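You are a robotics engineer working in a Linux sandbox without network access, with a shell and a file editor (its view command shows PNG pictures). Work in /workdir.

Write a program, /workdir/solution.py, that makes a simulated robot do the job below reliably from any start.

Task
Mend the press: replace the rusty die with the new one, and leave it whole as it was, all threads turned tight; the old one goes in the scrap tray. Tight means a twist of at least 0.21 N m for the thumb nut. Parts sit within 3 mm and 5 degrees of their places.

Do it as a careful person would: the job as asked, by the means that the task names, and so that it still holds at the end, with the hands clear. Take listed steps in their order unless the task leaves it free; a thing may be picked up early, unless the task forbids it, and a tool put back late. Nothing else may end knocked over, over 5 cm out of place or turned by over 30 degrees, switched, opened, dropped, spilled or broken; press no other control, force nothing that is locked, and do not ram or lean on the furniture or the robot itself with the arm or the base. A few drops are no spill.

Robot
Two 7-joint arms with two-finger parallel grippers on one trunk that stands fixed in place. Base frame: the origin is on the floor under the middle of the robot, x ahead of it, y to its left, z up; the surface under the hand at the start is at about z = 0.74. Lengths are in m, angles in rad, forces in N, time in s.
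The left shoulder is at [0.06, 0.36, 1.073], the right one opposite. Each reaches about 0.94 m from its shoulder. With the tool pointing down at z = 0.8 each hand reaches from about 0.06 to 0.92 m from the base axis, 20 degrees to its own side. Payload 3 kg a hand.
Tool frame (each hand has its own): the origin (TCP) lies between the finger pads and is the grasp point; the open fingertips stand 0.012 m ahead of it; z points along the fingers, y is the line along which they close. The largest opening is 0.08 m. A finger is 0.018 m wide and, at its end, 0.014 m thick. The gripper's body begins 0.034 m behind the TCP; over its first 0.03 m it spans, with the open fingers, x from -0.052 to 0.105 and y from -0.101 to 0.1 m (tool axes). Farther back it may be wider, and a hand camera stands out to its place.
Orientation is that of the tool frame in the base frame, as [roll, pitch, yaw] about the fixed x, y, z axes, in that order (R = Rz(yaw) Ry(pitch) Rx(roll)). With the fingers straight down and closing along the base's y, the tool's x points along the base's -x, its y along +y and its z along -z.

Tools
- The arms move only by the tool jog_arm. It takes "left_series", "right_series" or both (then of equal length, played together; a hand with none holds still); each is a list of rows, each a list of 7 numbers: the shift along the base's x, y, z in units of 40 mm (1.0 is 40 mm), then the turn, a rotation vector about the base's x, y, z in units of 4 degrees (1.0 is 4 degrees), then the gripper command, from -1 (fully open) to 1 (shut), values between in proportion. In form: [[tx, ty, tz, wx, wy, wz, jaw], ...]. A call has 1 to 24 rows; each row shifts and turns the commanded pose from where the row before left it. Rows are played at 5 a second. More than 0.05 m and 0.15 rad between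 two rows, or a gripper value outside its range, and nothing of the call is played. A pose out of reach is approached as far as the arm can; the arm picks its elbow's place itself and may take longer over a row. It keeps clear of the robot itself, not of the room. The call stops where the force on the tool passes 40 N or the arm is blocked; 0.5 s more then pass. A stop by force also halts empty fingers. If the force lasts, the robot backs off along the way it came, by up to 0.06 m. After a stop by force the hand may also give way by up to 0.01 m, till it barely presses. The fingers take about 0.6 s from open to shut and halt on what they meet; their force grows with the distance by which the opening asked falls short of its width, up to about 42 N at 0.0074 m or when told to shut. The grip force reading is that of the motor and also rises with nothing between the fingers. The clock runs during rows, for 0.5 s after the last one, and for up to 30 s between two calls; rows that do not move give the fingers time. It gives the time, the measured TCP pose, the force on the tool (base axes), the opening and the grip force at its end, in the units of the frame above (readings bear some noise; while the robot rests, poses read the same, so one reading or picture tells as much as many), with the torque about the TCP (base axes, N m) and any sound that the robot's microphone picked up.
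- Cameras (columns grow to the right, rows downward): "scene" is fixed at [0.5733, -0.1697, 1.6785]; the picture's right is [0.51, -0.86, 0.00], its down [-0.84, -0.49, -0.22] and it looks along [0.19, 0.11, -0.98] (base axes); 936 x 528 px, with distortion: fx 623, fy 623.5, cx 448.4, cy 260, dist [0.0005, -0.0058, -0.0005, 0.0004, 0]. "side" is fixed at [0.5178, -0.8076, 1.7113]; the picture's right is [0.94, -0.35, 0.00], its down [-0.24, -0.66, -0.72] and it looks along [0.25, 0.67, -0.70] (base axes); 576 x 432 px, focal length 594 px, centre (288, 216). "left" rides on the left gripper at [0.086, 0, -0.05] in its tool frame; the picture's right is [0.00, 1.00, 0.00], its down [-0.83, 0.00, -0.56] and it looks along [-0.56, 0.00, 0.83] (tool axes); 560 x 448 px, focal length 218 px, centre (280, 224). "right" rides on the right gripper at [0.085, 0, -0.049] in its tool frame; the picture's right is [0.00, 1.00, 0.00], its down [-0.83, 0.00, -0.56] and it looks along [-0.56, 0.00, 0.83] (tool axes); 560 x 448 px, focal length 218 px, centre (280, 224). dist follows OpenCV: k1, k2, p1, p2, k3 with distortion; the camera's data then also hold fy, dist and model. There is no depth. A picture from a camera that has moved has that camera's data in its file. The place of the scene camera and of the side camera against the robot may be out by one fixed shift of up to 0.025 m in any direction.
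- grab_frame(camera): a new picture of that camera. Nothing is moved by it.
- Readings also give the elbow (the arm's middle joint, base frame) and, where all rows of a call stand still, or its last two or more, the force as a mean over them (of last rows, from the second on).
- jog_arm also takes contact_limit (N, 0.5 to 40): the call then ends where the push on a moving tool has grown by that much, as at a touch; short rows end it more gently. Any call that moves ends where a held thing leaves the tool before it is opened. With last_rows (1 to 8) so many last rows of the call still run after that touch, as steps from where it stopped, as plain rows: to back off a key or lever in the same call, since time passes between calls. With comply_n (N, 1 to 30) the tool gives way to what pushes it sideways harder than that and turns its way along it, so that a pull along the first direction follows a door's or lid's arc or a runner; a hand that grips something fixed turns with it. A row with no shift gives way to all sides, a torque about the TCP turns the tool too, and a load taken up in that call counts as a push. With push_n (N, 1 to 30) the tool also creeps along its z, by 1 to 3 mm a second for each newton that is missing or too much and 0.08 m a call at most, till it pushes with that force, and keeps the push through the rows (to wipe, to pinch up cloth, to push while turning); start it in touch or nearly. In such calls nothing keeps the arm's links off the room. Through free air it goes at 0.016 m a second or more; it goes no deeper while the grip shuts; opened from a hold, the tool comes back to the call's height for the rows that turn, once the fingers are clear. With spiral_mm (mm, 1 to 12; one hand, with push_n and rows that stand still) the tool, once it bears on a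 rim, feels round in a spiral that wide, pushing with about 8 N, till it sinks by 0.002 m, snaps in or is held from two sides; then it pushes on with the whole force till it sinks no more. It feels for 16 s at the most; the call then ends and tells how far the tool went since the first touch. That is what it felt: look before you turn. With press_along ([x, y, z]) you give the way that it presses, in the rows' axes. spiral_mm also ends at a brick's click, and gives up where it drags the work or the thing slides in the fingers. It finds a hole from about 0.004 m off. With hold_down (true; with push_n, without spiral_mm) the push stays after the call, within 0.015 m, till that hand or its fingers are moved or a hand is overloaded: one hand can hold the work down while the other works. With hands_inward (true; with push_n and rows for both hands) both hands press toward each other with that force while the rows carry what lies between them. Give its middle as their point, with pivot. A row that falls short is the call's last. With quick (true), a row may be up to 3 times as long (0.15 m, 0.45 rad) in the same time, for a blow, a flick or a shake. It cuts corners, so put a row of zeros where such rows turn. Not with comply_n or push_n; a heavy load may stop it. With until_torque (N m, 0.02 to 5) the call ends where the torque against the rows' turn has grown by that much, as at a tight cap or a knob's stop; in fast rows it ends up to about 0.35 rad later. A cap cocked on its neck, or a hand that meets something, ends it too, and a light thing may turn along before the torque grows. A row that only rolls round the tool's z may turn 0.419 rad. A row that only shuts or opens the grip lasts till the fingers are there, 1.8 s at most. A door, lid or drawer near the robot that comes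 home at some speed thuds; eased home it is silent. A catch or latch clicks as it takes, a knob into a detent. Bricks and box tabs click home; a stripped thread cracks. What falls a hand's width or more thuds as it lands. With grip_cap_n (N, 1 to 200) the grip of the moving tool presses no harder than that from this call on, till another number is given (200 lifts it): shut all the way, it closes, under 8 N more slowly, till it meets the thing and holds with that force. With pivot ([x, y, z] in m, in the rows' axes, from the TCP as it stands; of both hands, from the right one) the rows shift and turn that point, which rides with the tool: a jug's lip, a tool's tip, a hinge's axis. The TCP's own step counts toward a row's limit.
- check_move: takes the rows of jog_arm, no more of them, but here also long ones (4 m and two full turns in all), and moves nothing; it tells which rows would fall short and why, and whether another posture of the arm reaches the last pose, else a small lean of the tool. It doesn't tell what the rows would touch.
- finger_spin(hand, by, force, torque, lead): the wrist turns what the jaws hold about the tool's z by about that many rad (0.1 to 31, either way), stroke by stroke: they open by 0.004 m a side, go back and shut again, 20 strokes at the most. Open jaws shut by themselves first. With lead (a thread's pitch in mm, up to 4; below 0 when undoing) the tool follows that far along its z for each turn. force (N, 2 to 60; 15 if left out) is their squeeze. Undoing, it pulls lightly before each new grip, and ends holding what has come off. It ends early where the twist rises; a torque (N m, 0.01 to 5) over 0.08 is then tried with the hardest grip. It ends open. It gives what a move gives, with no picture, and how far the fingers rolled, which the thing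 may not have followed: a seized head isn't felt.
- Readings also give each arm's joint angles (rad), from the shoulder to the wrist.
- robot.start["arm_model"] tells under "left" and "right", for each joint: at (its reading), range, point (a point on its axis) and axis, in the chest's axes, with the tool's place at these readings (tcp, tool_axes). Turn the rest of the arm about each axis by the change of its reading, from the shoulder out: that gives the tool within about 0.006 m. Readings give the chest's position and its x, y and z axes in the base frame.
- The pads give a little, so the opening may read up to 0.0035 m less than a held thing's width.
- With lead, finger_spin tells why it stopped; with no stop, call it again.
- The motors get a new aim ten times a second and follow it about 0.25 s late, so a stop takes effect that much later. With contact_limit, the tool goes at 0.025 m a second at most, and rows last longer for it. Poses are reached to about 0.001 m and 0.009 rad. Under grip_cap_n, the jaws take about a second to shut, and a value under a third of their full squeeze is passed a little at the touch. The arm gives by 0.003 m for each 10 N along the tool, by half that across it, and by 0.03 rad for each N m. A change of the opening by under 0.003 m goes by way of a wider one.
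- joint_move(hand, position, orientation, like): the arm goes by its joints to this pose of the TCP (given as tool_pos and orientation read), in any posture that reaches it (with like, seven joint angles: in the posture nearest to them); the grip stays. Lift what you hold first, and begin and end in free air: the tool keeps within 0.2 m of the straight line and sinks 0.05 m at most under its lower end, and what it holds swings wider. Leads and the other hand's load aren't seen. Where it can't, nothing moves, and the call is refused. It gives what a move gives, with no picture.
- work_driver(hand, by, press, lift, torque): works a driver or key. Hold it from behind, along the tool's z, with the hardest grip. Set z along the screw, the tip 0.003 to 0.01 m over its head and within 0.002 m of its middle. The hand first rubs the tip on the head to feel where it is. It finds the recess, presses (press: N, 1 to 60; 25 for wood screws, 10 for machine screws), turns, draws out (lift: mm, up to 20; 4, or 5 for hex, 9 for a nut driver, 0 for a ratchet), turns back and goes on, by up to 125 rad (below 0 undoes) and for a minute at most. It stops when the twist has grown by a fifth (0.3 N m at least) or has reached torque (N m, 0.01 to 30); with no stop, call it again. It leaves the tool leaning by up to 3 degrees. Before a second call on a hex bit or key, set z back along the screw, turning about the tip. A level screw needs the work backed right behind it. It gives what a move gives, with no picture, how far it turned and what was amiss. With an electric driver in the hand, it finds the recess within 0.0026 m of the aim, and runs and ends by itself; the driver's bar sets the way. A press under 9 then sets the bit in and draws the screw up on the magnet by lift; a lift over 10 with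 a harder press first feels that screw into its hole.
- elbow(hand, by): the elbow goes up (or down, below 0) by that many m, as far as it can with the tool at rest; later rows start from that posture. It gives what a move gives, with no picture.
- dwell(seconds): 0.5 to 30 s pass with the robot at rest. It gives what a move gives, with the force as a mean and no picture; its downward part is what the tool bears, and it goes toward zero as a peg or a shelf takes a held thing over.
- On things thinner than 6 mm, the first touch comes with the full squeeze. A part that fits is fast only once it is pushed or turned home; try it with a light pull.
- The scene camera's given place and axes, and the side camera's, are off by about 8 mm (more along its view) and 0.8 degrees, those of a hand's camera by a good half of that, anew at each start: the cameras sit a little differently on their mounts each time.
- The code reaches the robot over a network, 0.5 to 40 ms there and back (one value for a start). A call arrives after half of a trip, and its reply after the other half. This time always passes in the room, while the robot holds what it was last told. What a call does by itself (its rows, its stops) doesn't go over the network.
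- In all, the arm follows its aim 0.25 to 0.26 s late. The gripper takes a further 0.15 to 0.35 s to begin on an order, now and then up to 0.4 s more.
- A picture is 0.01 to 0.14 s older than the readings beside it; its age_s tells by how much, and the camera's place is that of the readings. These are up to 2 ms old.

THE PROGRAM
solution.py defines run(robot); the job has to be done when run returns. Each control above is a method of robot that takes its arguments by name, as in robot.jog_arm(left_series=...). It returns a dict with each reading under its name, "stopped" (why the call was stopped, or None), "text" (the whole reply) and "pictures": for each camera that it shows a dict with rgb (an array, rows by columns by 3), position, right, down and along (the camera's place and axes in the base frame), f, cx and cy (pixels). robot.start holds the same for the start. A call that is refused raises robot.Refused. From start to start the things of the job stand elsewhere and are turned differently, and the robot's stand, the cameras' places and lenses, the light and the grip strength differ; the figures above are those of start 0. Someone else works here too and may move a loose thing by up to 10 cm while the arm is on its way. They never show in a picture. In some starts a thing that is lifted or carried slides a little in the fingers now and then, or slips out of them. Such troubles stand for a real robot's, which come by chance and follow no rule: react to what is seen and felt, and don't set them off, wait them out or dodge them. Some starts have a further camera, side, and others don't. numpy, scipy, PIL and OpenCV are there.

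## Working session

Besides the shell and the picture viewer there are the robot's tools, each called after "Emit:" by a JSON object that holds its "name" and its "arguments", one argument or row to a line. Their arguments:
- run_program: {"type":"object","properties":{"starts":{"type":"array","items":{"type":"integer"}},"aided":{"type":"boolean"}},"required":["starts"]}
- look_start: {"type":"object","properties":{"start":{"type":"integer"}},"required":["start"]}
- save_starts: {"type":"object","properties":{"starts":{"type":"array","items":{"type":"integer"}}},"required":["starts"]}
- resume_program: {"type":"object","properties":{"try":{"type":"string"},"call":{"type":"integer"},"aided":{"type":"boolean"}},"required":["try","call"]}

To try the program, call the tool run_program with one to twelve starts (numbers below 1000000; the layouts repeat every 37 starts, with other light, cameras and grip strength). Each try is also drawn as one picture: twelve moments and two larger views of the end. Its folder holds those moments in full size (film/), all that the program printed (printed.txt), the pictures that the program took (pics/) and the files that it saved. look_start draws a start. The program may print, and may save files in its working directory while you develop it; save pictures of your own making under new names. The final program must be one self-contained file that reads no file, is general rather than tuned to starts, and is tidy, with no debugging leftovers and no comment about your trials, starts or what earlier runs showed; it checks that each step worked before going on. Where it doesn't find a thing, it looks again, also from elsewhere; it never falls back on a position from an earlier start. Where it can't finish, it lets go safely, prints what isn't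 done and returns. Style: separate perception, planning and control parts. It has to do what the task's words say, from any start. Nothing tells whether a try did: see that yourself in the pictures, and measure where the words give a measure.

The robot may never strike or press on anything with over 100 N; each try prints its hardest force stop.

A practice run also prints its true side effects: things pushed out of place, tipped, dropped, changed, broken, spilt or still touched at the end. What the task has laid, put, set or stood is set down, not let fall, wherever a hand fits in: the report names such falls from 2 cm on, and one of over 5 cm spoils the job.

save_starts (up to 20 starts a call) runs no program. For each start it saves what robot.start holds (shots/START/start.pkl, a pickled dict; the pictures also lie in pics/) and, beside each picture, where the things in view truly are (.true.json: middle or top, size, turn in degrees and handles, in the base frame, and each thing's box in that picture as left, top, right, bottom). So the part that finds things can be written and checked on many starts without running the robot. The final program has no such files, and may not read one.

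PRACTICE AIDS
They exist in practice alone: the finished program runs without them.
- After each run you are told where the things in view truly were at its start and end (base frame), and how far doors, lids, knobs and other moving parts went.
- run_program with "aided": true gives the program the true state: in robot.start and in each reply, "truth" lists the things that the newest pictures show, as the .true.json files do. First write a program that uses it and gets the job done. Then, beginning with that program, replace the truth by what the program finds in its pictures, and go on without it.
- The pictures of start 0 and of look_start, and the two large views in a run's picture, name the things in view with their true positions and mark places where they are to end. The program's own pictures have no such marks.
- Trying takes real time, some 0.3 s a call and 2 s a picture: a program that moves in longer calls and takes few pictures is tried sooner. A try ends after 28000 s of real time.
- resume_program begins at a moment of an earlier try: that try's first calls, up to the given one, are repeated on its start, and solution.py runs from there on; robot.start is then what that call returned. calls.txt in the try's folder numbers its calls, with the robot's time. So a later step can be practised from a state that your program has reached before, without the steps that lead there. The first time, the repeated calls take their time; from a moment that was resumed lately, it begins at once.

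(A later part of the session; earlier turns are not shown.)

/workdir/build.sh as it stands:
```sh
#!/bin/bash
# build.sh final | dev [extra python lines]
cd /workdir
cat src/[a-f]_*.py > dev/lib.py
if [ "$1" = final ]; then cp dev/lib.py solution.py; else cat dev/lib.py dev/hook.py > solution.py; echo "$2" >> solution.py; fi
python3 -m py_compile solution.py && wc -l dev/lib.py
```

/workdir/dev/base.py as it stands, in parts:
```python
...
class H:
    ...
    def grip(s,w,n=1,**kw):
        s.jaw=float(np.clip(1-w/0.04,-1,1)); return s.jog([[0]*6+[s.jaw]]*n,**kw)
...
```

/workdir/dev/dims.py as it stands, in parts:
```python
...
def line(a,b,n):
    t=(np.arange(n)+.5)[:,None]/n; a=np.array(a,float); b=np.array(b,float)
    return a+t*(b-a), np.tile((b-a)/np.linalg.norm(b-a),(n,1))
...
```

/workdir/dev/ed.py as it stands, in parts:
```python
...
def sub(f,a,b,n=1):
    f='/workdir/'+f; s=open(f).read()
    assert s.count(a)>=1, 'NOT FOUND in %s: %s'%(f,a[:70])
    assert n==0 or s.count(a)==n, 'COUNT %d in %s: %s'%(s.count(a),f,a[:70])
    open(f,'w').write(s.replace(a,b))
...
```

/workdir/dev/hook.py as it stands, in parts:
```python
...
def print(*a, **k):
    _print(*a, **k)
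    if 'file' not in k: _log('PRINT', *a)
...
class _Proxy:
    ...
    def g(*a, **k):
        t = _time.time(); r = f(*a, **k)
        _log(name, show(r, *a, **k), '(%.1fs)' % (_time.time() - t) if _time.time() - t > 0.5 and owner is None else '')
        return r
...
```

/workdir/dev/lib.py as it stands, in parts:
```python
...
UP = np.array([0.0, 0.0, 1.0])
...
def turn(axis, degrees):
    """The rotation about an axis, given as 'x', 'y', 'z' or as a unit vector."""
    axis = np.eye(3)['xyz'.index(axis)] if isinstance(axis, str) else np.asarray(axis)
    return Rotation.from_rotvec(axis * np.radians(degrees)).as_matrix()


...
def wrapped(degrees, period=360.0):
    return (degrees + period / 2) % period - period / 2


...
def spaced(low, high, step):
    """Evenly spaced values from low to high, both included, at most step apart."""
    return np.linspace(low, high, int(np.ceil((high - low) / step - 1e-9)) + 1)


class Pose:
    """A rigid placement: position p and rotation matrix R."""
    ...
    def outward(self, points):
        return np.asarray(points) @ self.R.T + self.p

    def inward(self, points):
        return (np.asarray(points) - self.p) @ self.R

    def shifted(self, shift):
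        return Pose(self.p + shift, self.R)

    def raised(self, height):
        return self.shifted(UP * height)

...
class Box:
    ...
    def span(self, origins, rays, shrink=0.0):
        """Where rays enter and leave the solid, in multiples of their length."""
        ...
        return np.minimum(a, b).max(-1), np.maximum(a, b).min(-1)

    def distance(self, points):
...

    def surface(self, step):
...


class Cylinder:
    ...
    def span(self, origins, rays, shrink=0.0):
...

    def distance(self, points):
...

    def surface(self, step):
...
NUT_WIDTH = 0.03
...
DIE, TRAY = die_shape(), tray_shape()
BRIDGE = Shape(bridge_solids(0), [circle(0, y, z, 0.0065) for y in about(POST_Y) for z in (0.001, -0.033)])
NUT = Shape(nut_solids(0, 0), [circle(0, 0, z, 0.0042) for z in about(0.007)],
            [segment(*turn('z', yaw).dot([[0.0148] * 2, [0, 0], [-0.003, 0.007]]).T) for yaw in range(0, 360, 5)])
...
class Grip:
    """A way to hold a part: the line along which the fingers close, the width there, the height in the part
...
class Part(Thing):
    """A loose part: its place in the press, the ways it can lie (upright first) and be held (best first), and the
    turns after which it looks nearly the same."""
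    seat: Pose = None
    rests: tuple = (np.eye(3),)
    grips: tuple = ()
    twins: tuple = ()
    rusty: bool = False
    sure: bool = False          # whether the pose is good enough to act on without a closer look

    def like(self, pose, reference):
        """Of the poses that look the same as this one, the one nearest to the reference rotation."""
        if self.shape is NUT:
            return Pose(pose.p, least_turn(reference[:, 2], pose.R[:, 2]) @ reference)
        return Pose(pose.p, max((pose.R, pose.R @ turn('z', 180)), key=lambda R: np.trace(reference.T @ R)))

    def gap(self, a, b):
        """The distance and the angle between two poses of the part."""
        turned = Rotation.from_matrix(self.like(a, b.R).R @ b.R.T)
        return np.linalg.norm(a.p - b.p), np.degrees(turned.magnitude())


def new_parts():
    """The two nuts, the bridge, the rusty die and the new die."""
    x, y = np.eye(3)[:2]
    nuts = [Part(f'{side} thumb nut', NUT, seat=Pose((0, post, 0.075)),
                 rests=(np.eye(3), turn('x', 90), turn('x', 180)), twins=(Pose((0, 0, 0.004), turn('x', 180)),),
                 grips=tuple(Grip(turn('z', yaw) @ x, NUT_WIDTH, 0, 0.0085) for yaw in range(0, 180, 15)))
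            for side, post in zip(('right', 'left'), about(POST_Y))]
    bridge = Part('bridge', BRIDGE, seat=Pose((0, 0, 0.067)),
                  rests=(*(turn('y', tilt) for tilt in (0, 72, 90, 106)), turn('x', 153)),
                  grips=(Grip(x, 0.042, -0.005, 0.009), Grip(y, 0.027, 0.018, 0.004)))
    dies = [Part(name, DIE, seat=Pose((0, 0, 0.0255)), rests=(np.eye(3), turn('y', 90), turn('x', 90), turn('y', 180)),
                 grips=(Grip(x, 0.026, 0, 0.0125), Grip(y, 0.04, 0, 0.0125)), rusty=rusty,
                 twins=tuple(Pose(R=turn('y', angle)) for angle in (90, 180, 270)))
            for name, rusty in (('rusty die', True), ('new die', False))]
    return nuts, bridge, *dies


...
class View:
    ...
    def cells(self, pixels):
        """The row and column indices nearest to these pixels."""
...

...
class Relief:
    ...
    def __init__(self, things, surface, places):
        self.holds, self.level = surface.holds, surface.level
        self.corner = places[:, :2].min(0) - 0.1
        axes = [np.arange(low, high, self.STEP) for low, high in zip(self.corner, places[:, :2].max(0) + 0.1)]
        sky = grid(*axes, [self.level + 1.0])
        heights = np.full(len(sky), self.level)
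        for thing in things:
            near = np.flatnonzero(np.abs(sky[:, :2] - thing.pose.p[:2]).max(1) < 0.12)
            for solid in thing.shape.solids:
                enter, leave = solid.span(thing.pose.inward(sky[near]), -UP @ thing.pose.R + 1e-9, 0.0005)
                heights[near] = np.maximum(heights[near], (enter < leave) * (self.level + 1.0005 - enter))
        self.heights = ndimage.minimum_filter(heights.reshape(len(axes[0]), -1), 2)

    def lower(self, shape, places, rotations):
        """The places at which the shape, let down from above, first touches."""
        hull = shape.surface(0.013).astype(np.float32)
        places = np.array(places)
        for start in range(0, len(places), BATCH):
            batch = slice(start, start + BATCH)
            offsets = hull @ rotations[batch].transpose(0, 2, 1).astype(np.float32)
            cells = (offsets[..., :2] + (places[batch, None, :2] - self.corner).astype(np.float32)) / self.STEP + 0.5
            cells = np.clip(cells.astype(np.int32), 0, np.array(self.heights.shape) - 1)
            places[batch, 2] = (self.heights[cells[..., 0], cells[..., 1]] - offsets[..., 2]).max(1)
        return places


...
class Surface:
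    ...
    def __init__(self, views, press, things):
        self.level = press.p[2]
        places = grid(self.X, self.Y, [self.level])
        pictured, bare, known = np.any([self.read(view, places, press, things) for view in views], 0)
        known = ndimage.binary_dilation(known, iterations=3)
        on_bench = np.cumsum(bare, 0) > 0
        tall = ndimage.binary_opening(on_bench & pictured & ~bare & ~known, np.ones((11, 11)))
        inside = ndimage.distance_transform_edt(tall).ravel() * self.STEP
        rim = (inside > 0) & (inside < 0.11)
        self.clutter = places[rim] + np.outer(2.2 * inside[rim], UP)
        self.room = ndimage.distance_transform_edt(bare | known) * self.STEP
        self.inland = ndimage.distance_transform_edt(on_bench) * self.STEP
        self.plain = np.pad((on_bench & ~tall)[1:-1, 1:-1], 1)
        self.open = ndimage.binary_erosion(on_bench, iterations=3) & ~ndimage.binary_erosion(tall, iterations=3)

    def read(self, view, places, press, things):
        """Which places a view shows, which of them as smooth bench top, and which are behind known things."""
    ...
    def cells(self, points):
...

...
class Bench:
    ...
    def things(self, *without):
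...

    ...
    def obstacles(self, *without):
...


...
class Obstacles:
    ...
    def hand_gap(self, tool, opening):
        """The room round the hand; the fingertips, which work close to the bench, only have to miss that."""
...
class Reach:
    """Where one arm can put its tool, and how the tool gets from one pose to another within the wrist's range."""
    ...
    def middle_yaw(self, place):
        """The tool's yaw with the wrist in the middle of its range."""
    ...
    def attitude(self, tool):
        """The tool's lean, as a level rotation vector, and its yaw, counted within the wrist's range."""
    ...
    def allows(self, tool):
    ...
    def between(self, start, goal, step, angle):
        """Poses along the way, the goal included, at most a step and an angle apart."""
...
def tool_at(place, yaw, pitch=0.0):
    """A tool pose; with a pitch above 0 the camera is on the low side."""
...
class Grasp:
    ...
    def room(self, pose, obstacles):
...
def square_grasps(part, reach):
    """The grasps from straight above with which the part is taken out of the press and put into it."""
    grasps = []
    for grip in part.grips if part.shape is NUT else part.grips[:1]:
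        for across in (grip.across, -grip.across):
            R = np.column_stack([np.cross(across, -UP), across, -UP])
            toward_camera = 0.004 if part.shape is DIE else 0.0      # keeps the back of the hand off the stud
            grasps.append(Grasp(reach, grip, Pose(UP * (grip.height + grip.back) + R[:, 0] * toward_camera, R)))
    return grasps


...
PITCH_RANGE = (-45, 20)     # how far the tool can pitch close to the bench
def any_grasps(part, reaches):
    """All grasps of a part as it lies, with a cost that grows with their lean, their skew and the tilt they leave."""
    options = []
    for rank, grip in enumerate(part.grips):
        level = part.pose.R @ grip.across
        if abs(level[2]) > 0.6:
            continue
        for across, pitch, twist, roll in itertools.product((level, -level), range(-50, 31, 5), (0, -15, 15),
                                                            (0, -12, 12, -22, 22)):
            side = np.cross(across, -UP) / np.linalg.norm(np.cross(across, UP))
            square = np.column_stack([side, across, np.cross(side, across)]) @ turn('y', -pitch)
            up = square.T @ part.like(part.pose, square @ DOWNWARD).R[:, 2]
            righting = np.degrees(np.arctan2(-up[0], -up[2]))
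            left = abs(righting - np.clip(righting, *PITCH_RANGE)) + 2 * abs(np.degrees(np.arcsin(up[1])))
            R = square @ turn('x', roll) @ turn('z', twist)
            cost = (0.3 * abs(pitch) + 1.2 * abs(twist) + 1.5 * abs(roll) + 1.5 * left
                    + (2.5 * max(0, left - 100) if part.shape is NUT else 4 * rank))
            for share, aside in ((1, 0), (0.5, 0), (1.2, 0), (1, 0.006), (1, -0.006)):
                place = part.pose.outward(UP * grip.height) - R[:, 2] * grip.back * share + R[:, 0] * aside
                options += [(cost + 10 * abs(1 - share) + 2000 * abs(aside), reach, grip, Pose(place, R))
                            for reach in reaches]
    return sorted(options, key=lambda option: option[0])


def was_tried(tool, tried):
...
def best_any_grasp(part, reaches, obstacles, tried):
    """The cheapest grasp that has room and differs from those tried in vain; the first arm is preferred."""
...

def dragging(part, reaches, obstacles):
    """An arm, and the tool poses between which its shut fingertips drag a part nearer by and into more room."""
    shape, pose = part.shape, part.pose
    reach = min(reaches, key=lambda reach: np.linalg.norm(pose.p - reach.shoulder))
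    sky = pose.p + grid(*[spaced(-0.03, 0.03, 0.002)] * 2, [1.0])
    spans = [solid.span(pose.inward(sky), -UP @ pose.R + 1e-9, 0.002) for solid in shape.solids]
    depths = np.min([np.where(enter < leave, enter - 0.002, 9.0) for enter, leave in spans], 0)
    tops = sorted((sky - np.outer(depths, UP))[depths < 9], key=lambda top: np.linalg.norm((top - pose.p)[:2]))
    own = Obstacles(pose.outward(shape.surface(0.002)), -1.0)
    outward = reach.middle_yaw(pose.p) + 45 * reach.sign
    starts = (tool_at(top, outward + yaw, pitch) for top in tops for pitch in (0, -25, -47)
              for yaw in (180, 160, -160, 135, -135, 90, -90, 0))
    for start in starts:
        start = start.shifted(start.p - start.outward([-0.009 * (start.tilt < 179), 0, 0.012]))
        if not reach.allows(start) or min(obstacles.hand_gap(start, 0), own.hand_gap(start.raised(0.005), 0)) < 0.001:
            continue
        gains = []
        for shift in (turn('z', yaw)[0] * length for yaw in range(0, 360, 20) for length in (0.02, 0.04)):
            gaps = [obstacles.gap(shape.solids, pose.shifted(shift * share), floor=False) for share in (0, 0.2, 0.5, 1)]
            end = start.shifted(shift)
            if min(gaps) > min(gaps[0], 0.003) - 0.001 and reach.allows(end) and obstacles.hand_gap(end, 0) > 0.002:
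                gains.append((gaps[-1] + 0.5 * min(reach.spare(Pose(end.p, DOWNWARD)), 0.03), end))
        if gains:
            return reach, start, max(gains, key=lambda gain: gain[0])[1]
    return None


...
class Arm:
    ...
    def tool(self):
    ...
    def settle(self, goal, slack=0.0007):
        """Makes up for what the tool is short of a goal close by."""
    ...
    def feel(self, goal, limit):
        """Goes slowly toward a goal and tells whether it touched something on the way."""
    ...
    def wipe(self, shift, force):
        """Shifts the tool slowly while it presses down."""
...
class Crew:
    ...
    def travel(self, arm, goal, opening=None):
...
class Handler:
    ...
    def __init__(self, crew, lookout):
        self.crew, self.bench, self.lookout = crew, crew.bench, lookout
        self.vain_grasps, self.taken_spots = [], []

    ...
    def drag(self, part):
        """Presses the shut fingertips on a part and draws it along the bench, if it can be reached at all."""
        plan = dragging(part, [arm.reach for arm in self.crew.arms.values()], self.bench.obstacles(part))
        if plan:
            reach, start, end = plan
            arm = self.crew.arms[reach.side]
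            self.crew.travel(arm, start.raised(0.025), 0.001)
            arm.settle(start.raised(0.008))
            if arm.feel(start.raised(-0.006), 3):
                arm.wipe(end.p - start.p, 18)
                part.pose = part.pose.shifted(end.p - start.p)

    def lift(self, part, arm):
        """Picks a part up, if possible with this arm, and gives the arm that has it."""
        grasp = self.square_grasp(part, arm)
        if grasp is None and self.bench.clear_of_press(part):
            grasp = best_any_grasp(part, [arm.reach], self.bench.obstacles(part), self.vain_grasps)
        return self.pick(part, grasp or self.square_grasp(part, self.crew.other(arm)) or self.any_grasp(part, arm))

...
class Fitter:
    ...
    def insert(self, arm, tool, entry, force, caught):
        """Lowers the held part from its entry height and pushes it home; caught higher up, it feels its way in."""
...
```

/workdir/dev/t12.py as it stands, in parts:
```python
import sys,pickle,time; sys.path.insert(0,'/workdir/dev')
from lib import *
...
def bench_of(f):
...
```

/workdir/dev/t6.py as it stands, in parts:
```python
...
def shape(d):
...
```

View /workdir/view/g.png

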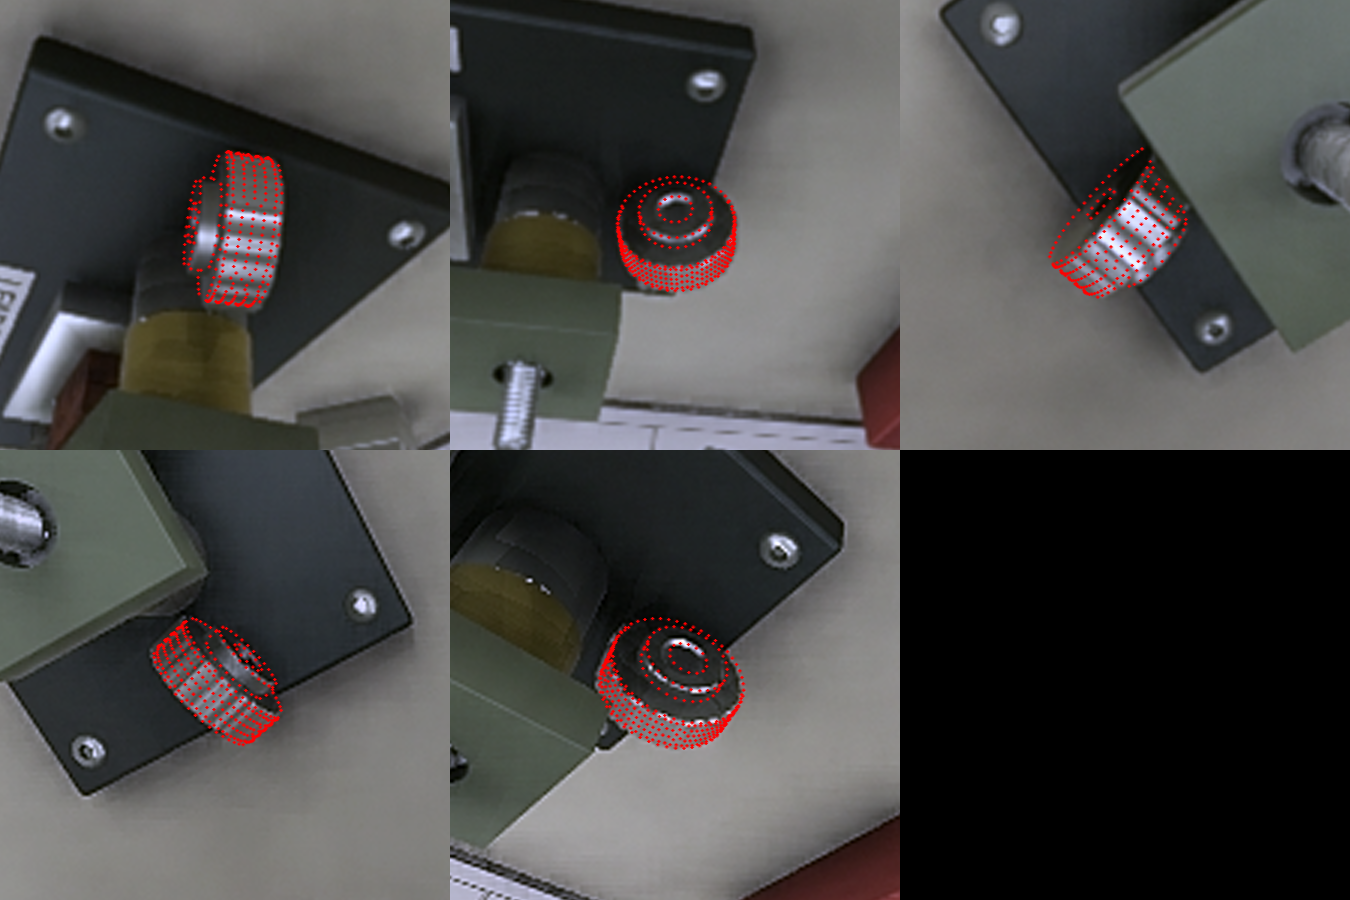

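```bash
cd /workdir && cat > dev/t25.py <<'EOF'
import pickle,glob,numpy as np,re,collections
np.set_printoptions(precision=3,suppress=True)
rows=[];drops=collections.Counter();onpress=collections.Counter()
for run in sorted(glob.glob('runs/02[5-9]_start*')+glob.glob('runs/03*_start*')):
    try: log=open(run+'/log.txt').read()
    except: continue
    m=re.findall(r'calibrate n \d+ press \[\s*(\S+)\s+(\S+)',log)
    if not m: continue
    px,py=map(float,m[-1]); seen=set()
    for k in re.findall(r'Trouble: the (.*) slipped',log): drops['nut' if 'nut' in k else k]+=1
    for f in sorted(glob.glob(run+'/q*_rec.pkl')):
        q=pickle.load(open(f,'rb'))
        if q['count']!=1: continue
        name={'bridge':'punch bridge'}.get(q['part'],'thumb nut' if 'nut' in q['part'] else q['part'])
        known=[p for n,p,R in q['others']]
        br=[p for n,p,R in q['others'] if n=='bridge']
        for x in q['truth']:
            if x['name']!=name: continue
            c=np.array(x['centre'])
            if min(np.linalg.norm(c-k) for k in known)<0.006: continue
            rel=c-[px,py,0.74]
            if abs(rel[0])<0.055 and abs(rel[1])<0.105 and name=='thumb nut' and rel[2]<0.05:
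                key=tuple((rel*200).round())
                n=int(f[-12:-8]); line=[l for l in log.split('\n') if l.startswith('[%d '%n) and 'recognise' in l]
                e=re.search(r'(\d\.\d\d)/(\d\.\d\d).*?ERR \[([^\]]*)\]',line[0]) if line else None
                if key not in seen: print(); print(run[5:],rel,x['tilt'],'bridge on' if br and abs(br[0][1]-py)<0.01 and br[0][2]>0.8 else 'bridge off',end=': ')
                seen.add(key); print(n,e and (e.group(1),round(np.linalg.norm([float(v) for v in e.group(3).split()]))),end=' ')
print(); print(drops)
EOF
python3 dev/t25.py | cut -c1-260
```

```text
029_start85 [-0.039  0.084  0.019] 0 bridge on: 85 ('0.64', 0) 
034_start122 [-0.041  0.05   0.019] 180 bridge on: 82 ('0.63', 3) 
034_start142 [-0.033  0.071  0.019] 180 bridge on: 134 ('0.64', 1) 141 ('0.52', 1) 
034_start142 [-0.033  0.087  0.019] 180 bridge on: 156 ('0.64', 0) 
034_start142 [-0.032  0.089  0.019] 0 bridge on: 171 ('0.65', 1) 
036_start154 [-0.005  0.09   0.027] 90 bridge on: 135 ('0.33', 9) 143 ('0.59', 0) 151 ('0.27', 152) 159 ('0.22', 52) 172 ('0.58', 2) 179 ('0.25', 8) 184 ('0.29', 52) 190 ('0.29', 4) 201 ('0.22', 109) 215 ('0.54', 4) 222 ('0.28', 4) 232 ('0.28', 5) 236 ('0.27',
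Counter({'nut': 96, 'new die': 34, 'bridge': 32, 'rusty die': 24})
```

```bash
cd /workdir && cat > /tmp/e.py <<'EOF'
import sys; sys.path.insert(0,'/workdir/dev')
from ed import *
# clutter map
sub(C,"""        tall = ndimage.binary_opening(on_bench & pictured & ~bare & ~known, np.ones((11, 11)))
""","""        tall, wide = (ndimage.binary_opening(on_bench & pictured & ~bare & ~known, np.ones((n, n))) for n in (11, 17))
        tall &= wide | ~ndimage.binary_propagation(wide, mask=tall)     # a small thing by a wide one is no part of it
""")
# relief
between(C,"        heights = np.full(len(sky), self.level)\n","    def lower(","""        self.heights = np.full([len(axis) for axis in axes], self.level)
        for thing in things:
            heights = np.full(len(sky), self.level)
            near = np.flatnonzero(np.abs(sky[:, :2] - thing.pose.p[:2]).max(1) < 0.12)
            for solid in thing.shape.solids:
                enter, leave = solid.span(thing.pose.inward(sky[near]), -UP @ thing.pose.R + 1e-9, 0.0005)
                heights[near] = np.maximum(heights[near], (enter < leave) * (self.level + 1.0005 - enter))
            trim = 9 if thing.shape is BRIDGE else 2        # a part can lie a little way under the bridge's plate
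            self.heights = np.maximum(self.heights, ndimage.minimum_filter(heights.reshape(self.heights.shape), trim))

""")
EOF
cat dev/ed.py; cp dev/lib.py dev/lib_035.py; python3 /tmp/e.py; sed -n 84,112p src/c_search.py; cat dev/t12.py | head -40
```

```text
import sys
def sub(f,a,b,n=1):
    f='/workdir/'+f; s=open(f).read()
    assert s.count(a)>=1, 'NOT FOUND in %s: %s'%(f,a[:70])
    assert n==0 or s.count(a)==n, 'COUNT %d in %s: %s'%(s.count(a),f,a[:70])
    open(f,'w').write(s.replace(a,b))
def between(f,a,b,new):
    """replace from the start of a up to (not including) b"""
    f='/workdir/'+f; s=open(f).read(); i=s.index(a); j=s.index(b,i+1) if b else len(s)
    open(f,'w').write(s[:i]+new+s[j:])
A,B,C,D,E,F=('src/'+n+'.py' for n in ('a_geometry','b_vision','c_search','d_planning','e_control','f_job'))
H='dev/hook.py'
        matches = [Match(pose, agreement(WHOLE_PRESS, pose, [view])) for pose, (_, view) in zip(poses, views)]
    fewest = min(sum(camera == side for camera, _, _ in sightings) for side in ('left', 'right'))
    return (press, mounts) if fewest >= 3 and misfit < 1.0 else None


class Relief:
    """The heights of the bench and of the known things on it, within a box of places."""
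    STEP = 0.002

    def __init__(self, things, surface, places):
        self.holds, self.level = surface.holds, surface.level
        self.corner = places[:, :2].min(0) - 0.1
        axes = [np.arange(low, high, self.STEP) for low, high in zip(self.corner, places[:, :2].max(0) + 0.1)]
        sky = grid(*axes, [self.level + 1.0])
        self.heights = np.full([len(axis) for axis in axes], self.level)
        for thing in things:
            heights = np.full(len(sky), self.level)
            near = np.flatnonzero(np.abs(sky[:, :2] - thing.pose.p[:2]).max(1) < 0.12)
            for solid in thing.shape.solids:
                enter, leave = solid.span(thing.pose.inward(sky[near]), -UP @ thing.pose.R + 1e-9, 0.0005)
                heights[near] = np.maximum(heights[near], (enter < leave) * (self.level + 1.0005 - enter))
            trim = 9 if thing.shape is BRIDGE else 2        # a part can lie a little way under the bridge's plate
            self.heights = np.maximum(self.heights, ndimage.minimum_filter(heights.reshape(self.heights.shape), trim))

    def lower(self, shape, places, rotations):
        """The places at which the shape, let down from above, first touches."""
        hull = shape.surface(0.013).astype(np.float32)
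        places = np.array(places)
        for start in range(0, len(places), BATCH):
import sys,pickle,time; sys.path.insert(0,'/workdir/dev')
from lib import *
np.set_printoptions(precision=4,suppress=True)
def bench_of(f):
    st=pickle.load(open(f,'rb')); b=Bench(); b.level=st['level']
    b.surface=Surface.__new__(Surface); b.surface.__dict__.update(st['surface']); b.surface.level=b.level
    b.surface.__dict__.setdefault('inland', ndimage.distance_transform_edt(np.cumsum(b.surface.open, 0) > 0) * 0.005 + 0.015)
    for t in [b.press,b.tray,b.block,*b.nuts,b.bridge,b.rusty_die,b.new_die]:
        if t.name in st['things']: p,R,t.sure=st['things'][t.name]; t.pose=Pose(p,R)
    return b
if __name__=='__main__':
  R=[Reach('left'),Reach('right')]
  b=bench_of('/workdir/runs/020_start28/state0182.pkl'); b.new_die.pose=Pose([0.9218,-0.1156,0.7528],turn('z',-33))
  b2=bench_of('/workdir/runs/020_start5/state0266.pkl'); print(b2.nuts[0].pose.p,b2.nuts[0].pose.tilt, b2.nuts[0].pose.R[:,2])
  for b,p in ((b,b.new_die),(b2,b2.nuts[0])):
    t=time.time(); r=dragging(p,R,b.obstacles(p)); print(time.time()-t)
    if r: print(r[0].side,r[1].p,r[0].attitude(r[1]),r[0].spare(r[1]),r[2].p-r[1].p)
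  import glob
  for f in sorted(glob.glob('/workdir/runs/020_start*/state002*.pkl')):
    b=bench_of(f)
    if b.surface is None: continue
    s=''
    for p in (*b.nuts,b.bridge):
        r=min(R,key=lambda r:np.linalg.norm(r.shoulder-p.pose.p))
        sp=free_spots(p,b,[r,r],p.pose.p,[]); p.pose=Pose(sp[0]-UP*p.shape.low[2]); s+=' %s'%(sp[0]-b.press.pose.p*[0,1,0])[:2].round(2)
    p=b.new_die; sp=free_spots(p,b,R,p.pose.p,[])
    print(f[14:26],b.press.pose.p.round(2),s,'handover',sp[0].round(2) if sp else None)
```

```bash
cd /workdir && cat > /tmp/e.py <<'EOF'
import sys; sys.path.insert(0,'/workdir/dev')
from ed import *
sub(A,"""    \"\"\"A loose part: its place in the press, the ways it can lie (upright first) and be held (best first), and the
    turns after which it looks nearly the same.\"\"\"""","""    \"\"\"A loose part: its place in the press, the ways it can lie (upright first) and be held (the last only as a
    makeshift), and the turns after which it looks nearly the same.\"\"\"""")
sub(A,"""                 grips=tuple(Grip(turn('z', yaw) @ x, NUT_WIDTH, 0, 0.0085) for yaw in range(0, 180, 15)))""",
"""                 grips=(*(Grip(turn('z', yaw) @ x, NUT_WIDTH, 0, 0.0085) for yaw in range(0, 180, 15)),
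                        Grip(UP, 0.014, 0, 0.0085)))""")
sub(D,"for grip in part.grips if part.shape is NUT else part.grips[:1]:","for grip in part.grips[:-1]:")
sub(D,"""            left = abs(righting - np.clip(righting, *PITCH_RANGE)) + 2 * abs(np.degrees(np.arcsin(up[1])))
""","""            left = 180 if grip.across[2] else abs(righting - np.clip(righting, *PITCH_RANGE))
""")
sub(D,"""    righting = np.degrees(np.arctan2(-up[0], -up[2]))
    pitches =""","""    righting = np.degrees(np.arctan2(-up[0], -up[2])) if abs(up[1]) < 0.7 else 0.0
    pitches =""")
sub(D,"def dragging(part, reaches, obstacles):","def dragging(part, reaches, obstacles, tried):")
sub(D,"""        if not reach.allows(start) or min(obstacles.hand_gap(start, 0), own.hand_gap(start.raised(0.005), 0)) < 0.001:
            continue
""","""        if (not reach.allows(start) or was_tried(start, tried) or own.hand_gap(start.raised(0.005), 0) < 0.001
                or any(obstacles.hand_gap(start.raised(lift), 0) < 0.001 for lift in spaced(0, 0.05, 0.01))):
            continue
""")
sub(F,"self.vain_grasps, self.taken_spots = [], []","self.vain_grasps, self.vain_drags, self.taken_spots = [], [], []")
between(F,"        plan = dragging(part,","    def lift(self","""        reaches = [arm.reach for arm in self.crew.arms.values()]
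        plan = dragging(part, reaches, self.bench.obstacles(part), self.vain_drags)
        if plan:
            reach, start, end = plan
            arm = self.crew.arms[reach.side]
            self.vain_drags.append(start)
            self.crew.travel(arm, start.raised(0.025), 0.001)
            arm.settle(start.raised(0.02))
            if arm.feel(start.raised(-0.006), 3) and arm.tool.p[2] < start.p[2] + 0.006:
                arm.wipe(end.p - start.p, 18)
                part.pose = part.pose.shifted(end.p - start.p)

""")
EOF
python3 /tmp/e.py && ./build.sh dev "" && cat > dev/t26.py <<'EOF'
from t12 import *
import glob, multiprocessing as mp
R=[Reach('left'),Reach('right')]
def one(k):
    rng=np.random.default_rng(k)
    run=['036_start154','036_start155','036_start156'][k%3]
    b=bench_of(sorted(glob.glob(f'/workdir/runs/{run}/state*.pkl'))[1]); nut=b.nuts[1]
    b.nuts[0].pose=None if k%2 else b.nuts[0].pose
    if k==0: nut.pose=Pose(*pickle.load(open('/workdir/ev/nut154.pkl','rb')))
    else:
        while True:
            t=rng.choice([0,90,180]); Rr=turn('z',rng.uniform(0,360))@turn('x',t)
            pose=b.press.pose@Pose([rng.uniform(-.047,.047),rng.uniform(0,.097),0.012+(0.0148 if t==90 else 0.007)],Rr)
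            pts=pose.outward(NUT.surface(0.003)); pts=pts[pts[:,2]>b.level+0.0135]
            if min(x.shape.distance(x.pose.inward(pts)).min() for x in b.things(nut))>0: break
        nut.pose=pose
    t0=time.time(); g=best_any_grasp(nut,R[::-1],b.obstacles(nut),[]); s='%d rel %s tilt %.0f axis %s '%(k,b.press.pose.inward(nut.pose.p)[:2].round(3),nut.pose.tilt,nut.pose.R[:2,2].round(1))
    if g: return s+'grasp %s w %.3f att %s room %.4f %.0fs'%(g.reach.side,g.grip.width,g.reach.attitude(nut.pose@g.tool).round(),g.room(nut.pose,b.obstacles(nut)),time.time()-t0)
    d=dragging(nut,R,b.obstacles(nut),[])
    return s+('DRAG %s by %s'%(d[0].attitude(d[1]).round(),(d[2].p-d[1].p).round(3)) if d else 'NOTHING')+' %.0fs'%(time.time()-t0)
if __name__=='__main__':
    with mp.Pool(2) as p:
        for s in p.imap(one,range(int(sys.argv[1]),int(sys.argv[2]))): print(s,flush=True)
EOF
cd dev && OMP_NUM_THREADS=1 timeout 560 python3 t26.py 0 30
```

```text
2057 dev/lib.py
0 rel [-0.005  0.09 ] tilt 90 axis [1.  0.2] grasp left w 0.014 att [-10.  -2. -77.] room 0.0013 35s
1 rel [-0.033  0.092] tilt 90 axis [-0.3 -1. ] grasp right w 0.030 att [  5. -17.  88.] room 0.0011 9s
2 rel [0.044 0.066] tilt 180 axis [-0.  0.] NOTHING 43s
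3 rel [0.028 0.056] tilt 180 axis [ 0. -0.] NOTHING 57s
4 rel [0.045 0.008] tilt 180 axis [-0.  0.] NOTHING 49s
5 rel [0.047 0.063] tilt 0 axis [0. 0.] NOTHING 40s
6 rel [-0.046  0.095] tilt 0 axis [0. 0.] grasp right w 0.030 att [  0.   0. 141.] room 0.0058 7s
7 rel [0.035 0.001] tilt 90 axis [1.  0.3] NOTHING 35s
8 rel [0.014 0.088] tilt 180 axis [-0.  0.] grasp left w 0.030 att [ -18.    8. -112.] room 0.0017 10s
9 rel [0.039 0.083] tilt 180 axis [-0.  0.] NOTHING 44s
10 rel [-0.034  0.067] tilt 180 axis [-0.  0.] grasp right w 0.030 att [-13. -27. -25.] room 0.0025 4s
11 rel [0.005 0.095] tilt 0 axis [0. 0.] grasp left w 0.030 att [-14.   5.  69.] room 0.0011 11s
12 rel [-0.003  0.09 ] tilt 90 axis [0.3 1. ] grasp left w 0.030 att [ -28.   -6. -110.] room 0.0013 2s
13 rel [0.042 0.06 ] tilt 180 axis [ 0. -0.] NOTHING 43s
14 rel [0.019 0.083] tilt 0 axis [0. 0.] grasp left w 0.030 att [-23.   9.  70.] room 0.0016 14s
15 rel [-0.033  0.07 ] tilt 180 axis [-0.  0.] grasp right w 0.030 att [-17. -25. -34.] room 0.0010 3s
16 rel [-0.045  0.085] tilt 90 axis [-0.7  0.7] grasp right w 0.030 att [-13. -31. -50.] room 0.0116 1s
17 rel [-0.046  0.025] tilt 90 axis [-1.   0.1] grasp right w 0.030 att [ -3. -30.  -5.] room 0.0087 1s
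18 rel [0.038 0.086] tilt 90 axis [-1.   0.1] grasp left w 0.030 att [-16.  -9.  11.] room 0.0023 16s
19 rel [0.021 0.076] tilt 90 axis [0.9 0.4] grasp left w 0.030 att [ -19.    9. -145.] room 0.0016 2s
20 rel [-0.036  0.051] tilt 180 axis [0. 0.] grasp right w 0.030 att [ -6. -24. -14.] room 0.0012 6s
21 rel [0.045 0.041] tilt 180 axis [-0.  0.] NOTHING 42s
22 rel [-0.039  0.063] tilt 180 axis [ 0. -0.] grasp right w 0.030 att [ -2. -30.  -3.] room 0.0013 3s
23 rel [-0.041  0.044] tilt 0 axis [0. 0.] grasp right w 0.030 att [ -2. -15. 171.] room 0.0030 17s
24 rel [0.03  0.069] tilt 90 axis [-1.  0.] NOTHING 32s
25 rel [-0.029  0.096] tilt 0 axis [0. 0.] grasp left w 0.030 att [-10.  -0. -89.] room 0.0044 9s
26 rel [-0.041  0.069] tilt 180 axis [ 0. -0.] grasp right w 0.030 att [-23. -19. -51.] room 0.0011 3s
27 rel [0.042 0.039] tilt 180 axis [0. 0.] NOTHING 44s
28 rel [-0.016  0.085] tilt 180 axis [ 0. -0.] grasp left w 0.030 att [-30.  -2. -87.] room 0.0013 3s
29 rel [-0.045  0.038] tilt 0 axis [0. 0.] grasp right w 0.030 att [  0.  -5. 182.] room 0.0019 11s
```

```bash
cd /workdir/dev && sed -e 's/b.nuts\[0\].pose=None if k%2 else b.nuts\[0\].pose/b.nuts[0].pose=b.bridge.pose=None/' -e 's/rng.uniform(-.047,.047)/rng.uniform(0.02,.047)/' t26.py > t27.py && OMP_NUM_THREADS=1 timeout 280 python3 t27.py 1 25; cat > t28.py <<'EOF'
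from t12 import *
import glob, multiprocessing as mp
R=[Reach('left'),Reach('right')]
RUNS=sorted(glob.glob('/workdir/runs/035_start*')+glob.glob('/workdir/runs/036_start1[56]*'))
RUNS=[r for r in RUNS if r[-3:] not in ('153','154')]
def one(k):
    rng=np.random.default_rng(k); run=RUNS[k%len(RUNS)]
    b=bench_of(sorted(glob.glob(f'{run}/state*.pkl'))[5]); die=b.new_die
    while True:
        pose=Pose([rng.uniform(0.80,0.91),b.press.pose.p[1]+rng.uniform(-0.34,0.09),b.level+0.0135],turn('z',rng.uniform(0,180)))
        pts=pose.outward(DIE.surface(0.003))
        if min(x.shape.distance(x.pose.inward(pts)).min() for x in b.things(die))>0.001 and b.surface.plain[b.surface.cells(pts)].all(): break
    die.pose=pose
    t0=time.time(); s='%d %s rel %s yaw %.0f '%(k,run[-3:],(pose.p-b.press.pose.p*[0,1,0])[:2].round(3),wrapped(pose.yaw,180))
    g=best_any_grasp(die,R[::-1],b.obstacles(die),[])
    if g: return s+'grasp %s w %.3f att %s room %.4f'%(g.reach.side,g.grip.width,g.reach.attitude(die.pose@g.tool).round(),g.room(die.pose,b.obstacles(die)))
    d=dragging(die,R,b.obstacles(die),[])
    return s+('DRAG %s by %s'%(d[0].attitude(d[1]).round(),(d[2].p-d[1].p).round(3)) if d else 'NOTHING')
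if __name__=='__main__':
    with mp.Pool(2) as p:
        for s in p.imap(one,range(int(sys.argv[1]),int(sys.argv[2]))): print(s,flush=True)
EOF
OMP_NUM_THREADS=1 timeout 280 python3 t28.py 0 200 > /tmp/t28.out; wc -l /tmp/t28.out; grep -c grasp /tmp/t28.out; grep -v grasp /tmp/t28.out
```

```text
1 rel [0.024 0.092] tilt 90 axis [-0.3 -1. ] grasp left w 0.030 att [ 0. -0. 72.] room 0.0020 3s
2 rel [0.042 0.009] tilt 180 axis [0. 0.] NOTHING 35s
3 rel [0.042 0.056] tilt 180 axis [ 0. -0.] NOTHING 32s
4 rel [0.046 0.008] tilt 180 axis [-0.  0.] grasp left w 0.030 att [-33.  -3. -46.] room 0.0010 12s
5 rel [0.047 0.063] tilt 0 axis [0. 0.] grasp left w 0.030 att [  0. -10.   3.] room 0.0030 9s
6 rel [0.037 0.065] tilt 90 axis [-0.1 -1. ] grasp right w 0.014 att [12. -1. -4.] room 0.0040 10s
7 rel [0.041 0.022] tilt 180 axis [-0. -0.] grasp left w 0.030 att [-26.   2. -40.] room 0.0015 19s
8 rel [0.029 0.076] tilt 180 axis [-0. -0.] grasp left w 0.030 att [-14.   5.  70.] room 0.0029 26s
9 rel [0.036 0.075] tilt 90 axis [1.  0.2] grasp left w 0.030 att [ -16.   -9. -165.] room 0.0011 2s
10 rel [0.042 0.014] tilt 180 axis [ 0. -0.] NOTHING 31s
11 rel [0.045 0.007] tilt 0 axis [0. 0.] NOTHING 31s
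12 rel [0.043 0.   ] tilt 90 axis [-0.6 -0.8] grasp right w 0.030 att [21.  2. 36.] room 0.0019 3s
13 rel [0.042 0.025] tilt 180 axis [-0. -0.] grasp left w 0.030 att [-26.   2. -40.] room 0.0014 19s
14 rel [0.039 0.083] tilt 0 axis [0. 0.] grasp left w 0.030 att [ 2. -5. 25.] room 0.0026 4s
15 rel [0.046 0.076] tilt 90 axis [0.3 1. ] grasp left w 0.030 att [-24. -11. -98.] room 0.0023 2s
16 rel [0.021 0.085] tilt 90 axis [-0.7  0.7] grasp left w 0.030 att [-26. -12. -71.] room 0.0013 7s
17 rel [0.022 0.097] tilt 90 axis [-0.6  0.8] grasp left w 0.030 att [-24. -18. -52.] room 0.0017 2s
18 rel [0.035 0.062] tilt 90 axis [-0.2 -1. ] grasp right w 0.014 att [ 12.  -2. -11.] room 0.0013 11s
19 rel [0.039 0.076] tilt 90 axis [0.9 0.4] grasp left w 0.030 att [ -18.    4. -160.] room 0.0035 1s
20 rel [0.032 0.062] tilt 90 axis [-0.9  0.3] grasp left w 0.030 att [-16.   0. -19.] room 0.0013 10s
21 rel [0.046 0.041] tilt 180 axis [-0.  0.] grasp right w 0.030 att [  0. -10.   2.] room 0.0018 13s
22 rel [0.047 0.083] tilt 90 axis [0.3 1. ] grasp left w 0.030 att [ -19.    5. -105.] room 0.0074 1s
23 rel [0.043 0.02 ] tilt 180 axis [-0.  0.] NOTHING 32s
24 rel [0.036 0.049] tilt 90 axis [0.6 0.8] DRAG [  0.   0. 182.] by [ 0.007 -0.039  0.   ] 13s
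200 /tmp/t28.out
169
5 146 rel [0.889 0.007] yaw -87 NOTHING
8 149 rel [0.887 0.034] yaw 70 DRAG [ -18.  -43. -202.] by [0.02  0.035 0.   ]
15 158 rel [0.876 0.011] yaw 62 DRAG [  9. -23. 201.] by [-0.01  -0.017  0.   ]
18 161 rel [ 0.844 -0.032] yaw 51 DRAG [  -2.  -25. -184.] by [0.007 0.039 0.   ]
26 145 rel [0.878 0.01 ] yaw -81 NOTHING
40 161 rel [ 0.88  -0.042] yaw -10 NOTHING
41 162 rel [0.891 0.025] yaw 63 NOTHING
58 157 rel [ 0.902 -0.11 ] yaw 49 DRAG [ 15. -45. 199.] by [-0.02  -0.035  0.   ]
62 161 rel [ 0.867 -0.018] yaw -39 DRAG [ -10.  -23. -203.] by [-0.01  -0.017  0.   ]
66 139 rel [ 0.902 -0.042] yaw 13 NOTHING
70 145 rel [ 0.906 -0.022] yaw 82 NOTHING
82 159 rel [0.91  0.028] yaw 39 DRAG [ -13.  -45. -196.] by [-0.007 -0.039  0.   ]
103 158 rel [0.895 0.029] yaw 19 NOTHING
104 159 rel [ 0.892 -0.042] yaw 39 DRAG [ -17.  -44. -201.] by [0.003 0.02  0.   ]
116 147 rel [ 0.905 -0.122] yaw -72 DRAG [ 17. -44. 201.] by [-0.038 -0.014  0.   ]
118 149 rel [0.902 0.063] yaw 50 DRAG [ -16.  -44. -200.] by [-0.003  0.02   0.   ]
119 150 rel [ 0.905 -0.025] yaw -33 NOTHING
124 157 rel [ 0.886 -0.002] yaw -6 NOTHING
125 158 rel [0.886 0.035] yaw 58 NOTHING
127 160 rel [0.906 0.01 ] yaw 48 NOTHING
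129 162 rel [ 0.898 -0.006] yaw -37 NOTHING
132 139 rel [0.897 0.019] yaw -70 NOTHING
148 159 rel [ 0.87  -0.104] yaw -47 DRAG [  2. -47. 183.] by [ 0.007 -0.039  0.   ]
158 145 rel [ 0.907 -0.005] yaw -73 NOTHING
159 146 rel [ 0.889 -0.092] yaw 65 DRAG [ 16. -44. 200.] by [-0.003  0.02   0.   ]
174 163 rel [0.901 0.018] yaw -14 NOTHING
179 144 rel [0.901 0.064] yaw -7 NOTHING
181 146 rel [ 0.886 -0.087] yaw 81 DRAG [ 16. -44. 200.] by [-0.003  0.02   0.   ]
184 149 rel [0.879 0.005] yaw 43 NOTHING
197 164 rel [ 0.903 -0.002] yaw -36 NOTHING
198 139 rel [0.888 0.013] yaw 16 NOTHING
```

```bash
cd /workdir/dev && cat > t29.py <<'EOF'
from t28 import *
def setup(k):
    rng=np.random.default_rng(k); run=RUNS[k%len(RUNS)]
    b=bench_of(sorted(glob.glob(f'{run}/state*.pkl'))[5]); die=b.new_die
    while True:
        pose=Pose([rng.uniform(0.80,0.91),b.press.pose.p[1]+rng.uniform(-0.34,0.09),b.level+0.0135],turn('z',rng.uniform(0,180)))
        pts=pose.outward(DIE.surface(0.003))
        if min(x.shape.distance(x.pose.inward(pts)).min() for x in b.things(die))>0.001 and b.surface.plain[b.surface.cells(pts)].all(): break
    die.pose=pose; return b,die
def one(k):
    b,die=setup(k); ob=b.obstacles(die); pose=die.pose; out='%d %s '%(k,pose.p[:2].round(3))
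    cl=b.surface.clutter; out+='card gap %.3f '%np.linalg.norm(cl[:,:2]-pose.p[:2],axis=1).min()
    for reach in R:
        outward=reach.middle_yaw(pose.p)+45*reach.sign; ok=[]
        for off in (0,0.008):
          top=pose.p+UP*0.0135-turn('z',outward)[:,0]*off
          for pitch in range(-20,-71,-5):
            for yaw in range(90,271,10):
                s=tool_at(top,outward+yaw,pitch); s=s.shifted(s.p-s.outward([-0.009,0,0.012]))
                if reach.allows(s):
                    g=min(ob.hand_gap(s.raised(l),0) for l in (0,0.02))
                    ok.append((round(g,3),pitch,yaw,off))
        out+='| %s %.3f %s '%(reach.side[0],np.linalg.norm((pose.p-reach.shoulder)[:2]),[tuple(map(float,x)) for x in sorted(ok)[::-1][:2]])
    return out
if __name__=='__main__':
    ks=[int(l.split()[0]) for l in open('/tmp/t28.out') if 'NOTHING' in l]
    with mp.Pool(2) as p:
        for s in p.imap(one,ks): print(s,flush=True)
EOF
OMP_NUM_THREADS=1 timeout 500 python3 t29.py
```

```text
5 [0.889 0.042] card gap 0.037 | l 0.888 [(0.016, -35.0, 190.0, 0.008), (0.01, -40.0, 190.0, 0.0)] | r 0.921 [] 
26 [ 0.878 -0.006] card gap 0.067 | l 0.896 [(0.001, -45.0, 200.0, 0.008), (-0.001, -40.0, 180.0, 0.008)] | r 0.892 [(0.005, -40.0, 160.0, 0.008), (0.002, -40.0, 170.0, 0.008)] 
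40 [ 0.88  -0.007] card gap 0.042 | l 0.899 [(0.001, -45.0, 200.0, 0.008), (0.001, -45.0, 190.0, 0.008)] | r 0.893 [(0.006, -40.0, 180.0, 0.008), (0.004, -45.0, 180.0, 0.008)] 
41 [0.891 0.01 ] card gap 0.034 | l 0.902 [(-0.004, -45.0, 180.0, 0.008), (-0.009, -50.0, 200.0, 0.008)] | r 0.910 [] 
66 [ 0.902 -0.058] card gap 0.058 | l 0.940 [] | r 0.894 [(0.009, -40.0, 170.0, 0.008), (0.007, -40.0, 180.0, 0.008)] 
70 [ 0.906 -0.037] card gap 0.039 | l 0.935 [] | r 0.906 [(-0.026, -65.0, 160.0, 0.008), (-0.026, -70.0, 160.0, 0.008)] 
103 [ 0.895 -0.036] card gap 0.025 | l 0.924 [] | r 0.895 [(0.011, -40.0, 180.0, 0.008), (0.004, -40.0, 170.0, 0.008)] 
119 [0.905 0.01 ] card gap 0.025 | l 0.915 [] | r 0.923 [] 
124 [0.886 0.032] card gap 0.049 | l 0.889 [(0.016, -35.0, 190.0, 0.008), (0.006, -35.0, 180.0, 0.008)] | r 0.915 [] 
125 [ 0.886 -0.031] card gap 0.034 | l 0.914 [] | r 0.890 [(0.015, -35.0, 180.0, 0.008), (0.014, -35.0, 170.0, 0.008)] 
127 [ 0.906 -0.005] card gap 0.049 | l 0.921 [] | r 0.917 [] 
129 [ 0.898 -0.022] card gap 0.022 | l 0.921 [] | r 0.904 [(-0.013, -65.0, 150.0, 0.008), (-0.013, -70.0, 150.0, 0.008)] 
132 [0.897 0.004] card gap 0.058 | l 0.910 [] | r 0.913 [] 
158 [ 0.907 -0.02 ] card gap 0.038 | l 0.928 [] | r 0.912 [] 
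174 [0.901 0.002] card gap 0.034 | l 0.914 [] | r 0.916 [] 
179 [ 0.901 -0.001] card gap 0.059 | l 0.915 [] | r 0.915 [] 
184 [ 0.879 -0.01 ] card gap 0.081 | l 0.899 [(0.001, -45.0, 200.0, 0.008), (-0.006, -45.0, 180.0, 0.008)] | r 0.890 [(0.005, -40.0, 160.0, 0.008), (0.003, -40.0, 170.0, 0.008)] 
197 [ 0.903 -0.018] card gap 0.047 | l 0.923 [] | r 0.910 [] 
198 [ 0.888 -0.002] card gap 0.067 | l 0.904 [(-0.01, -55.0, 200.0, 0.008), (-0.011, -50.0, 190.0, 0.008)] | r 0.902 [(-0.004, -50.0, 160.0, 0.008), (-0.006, -55.0, 160.0, 0.008)] 
```

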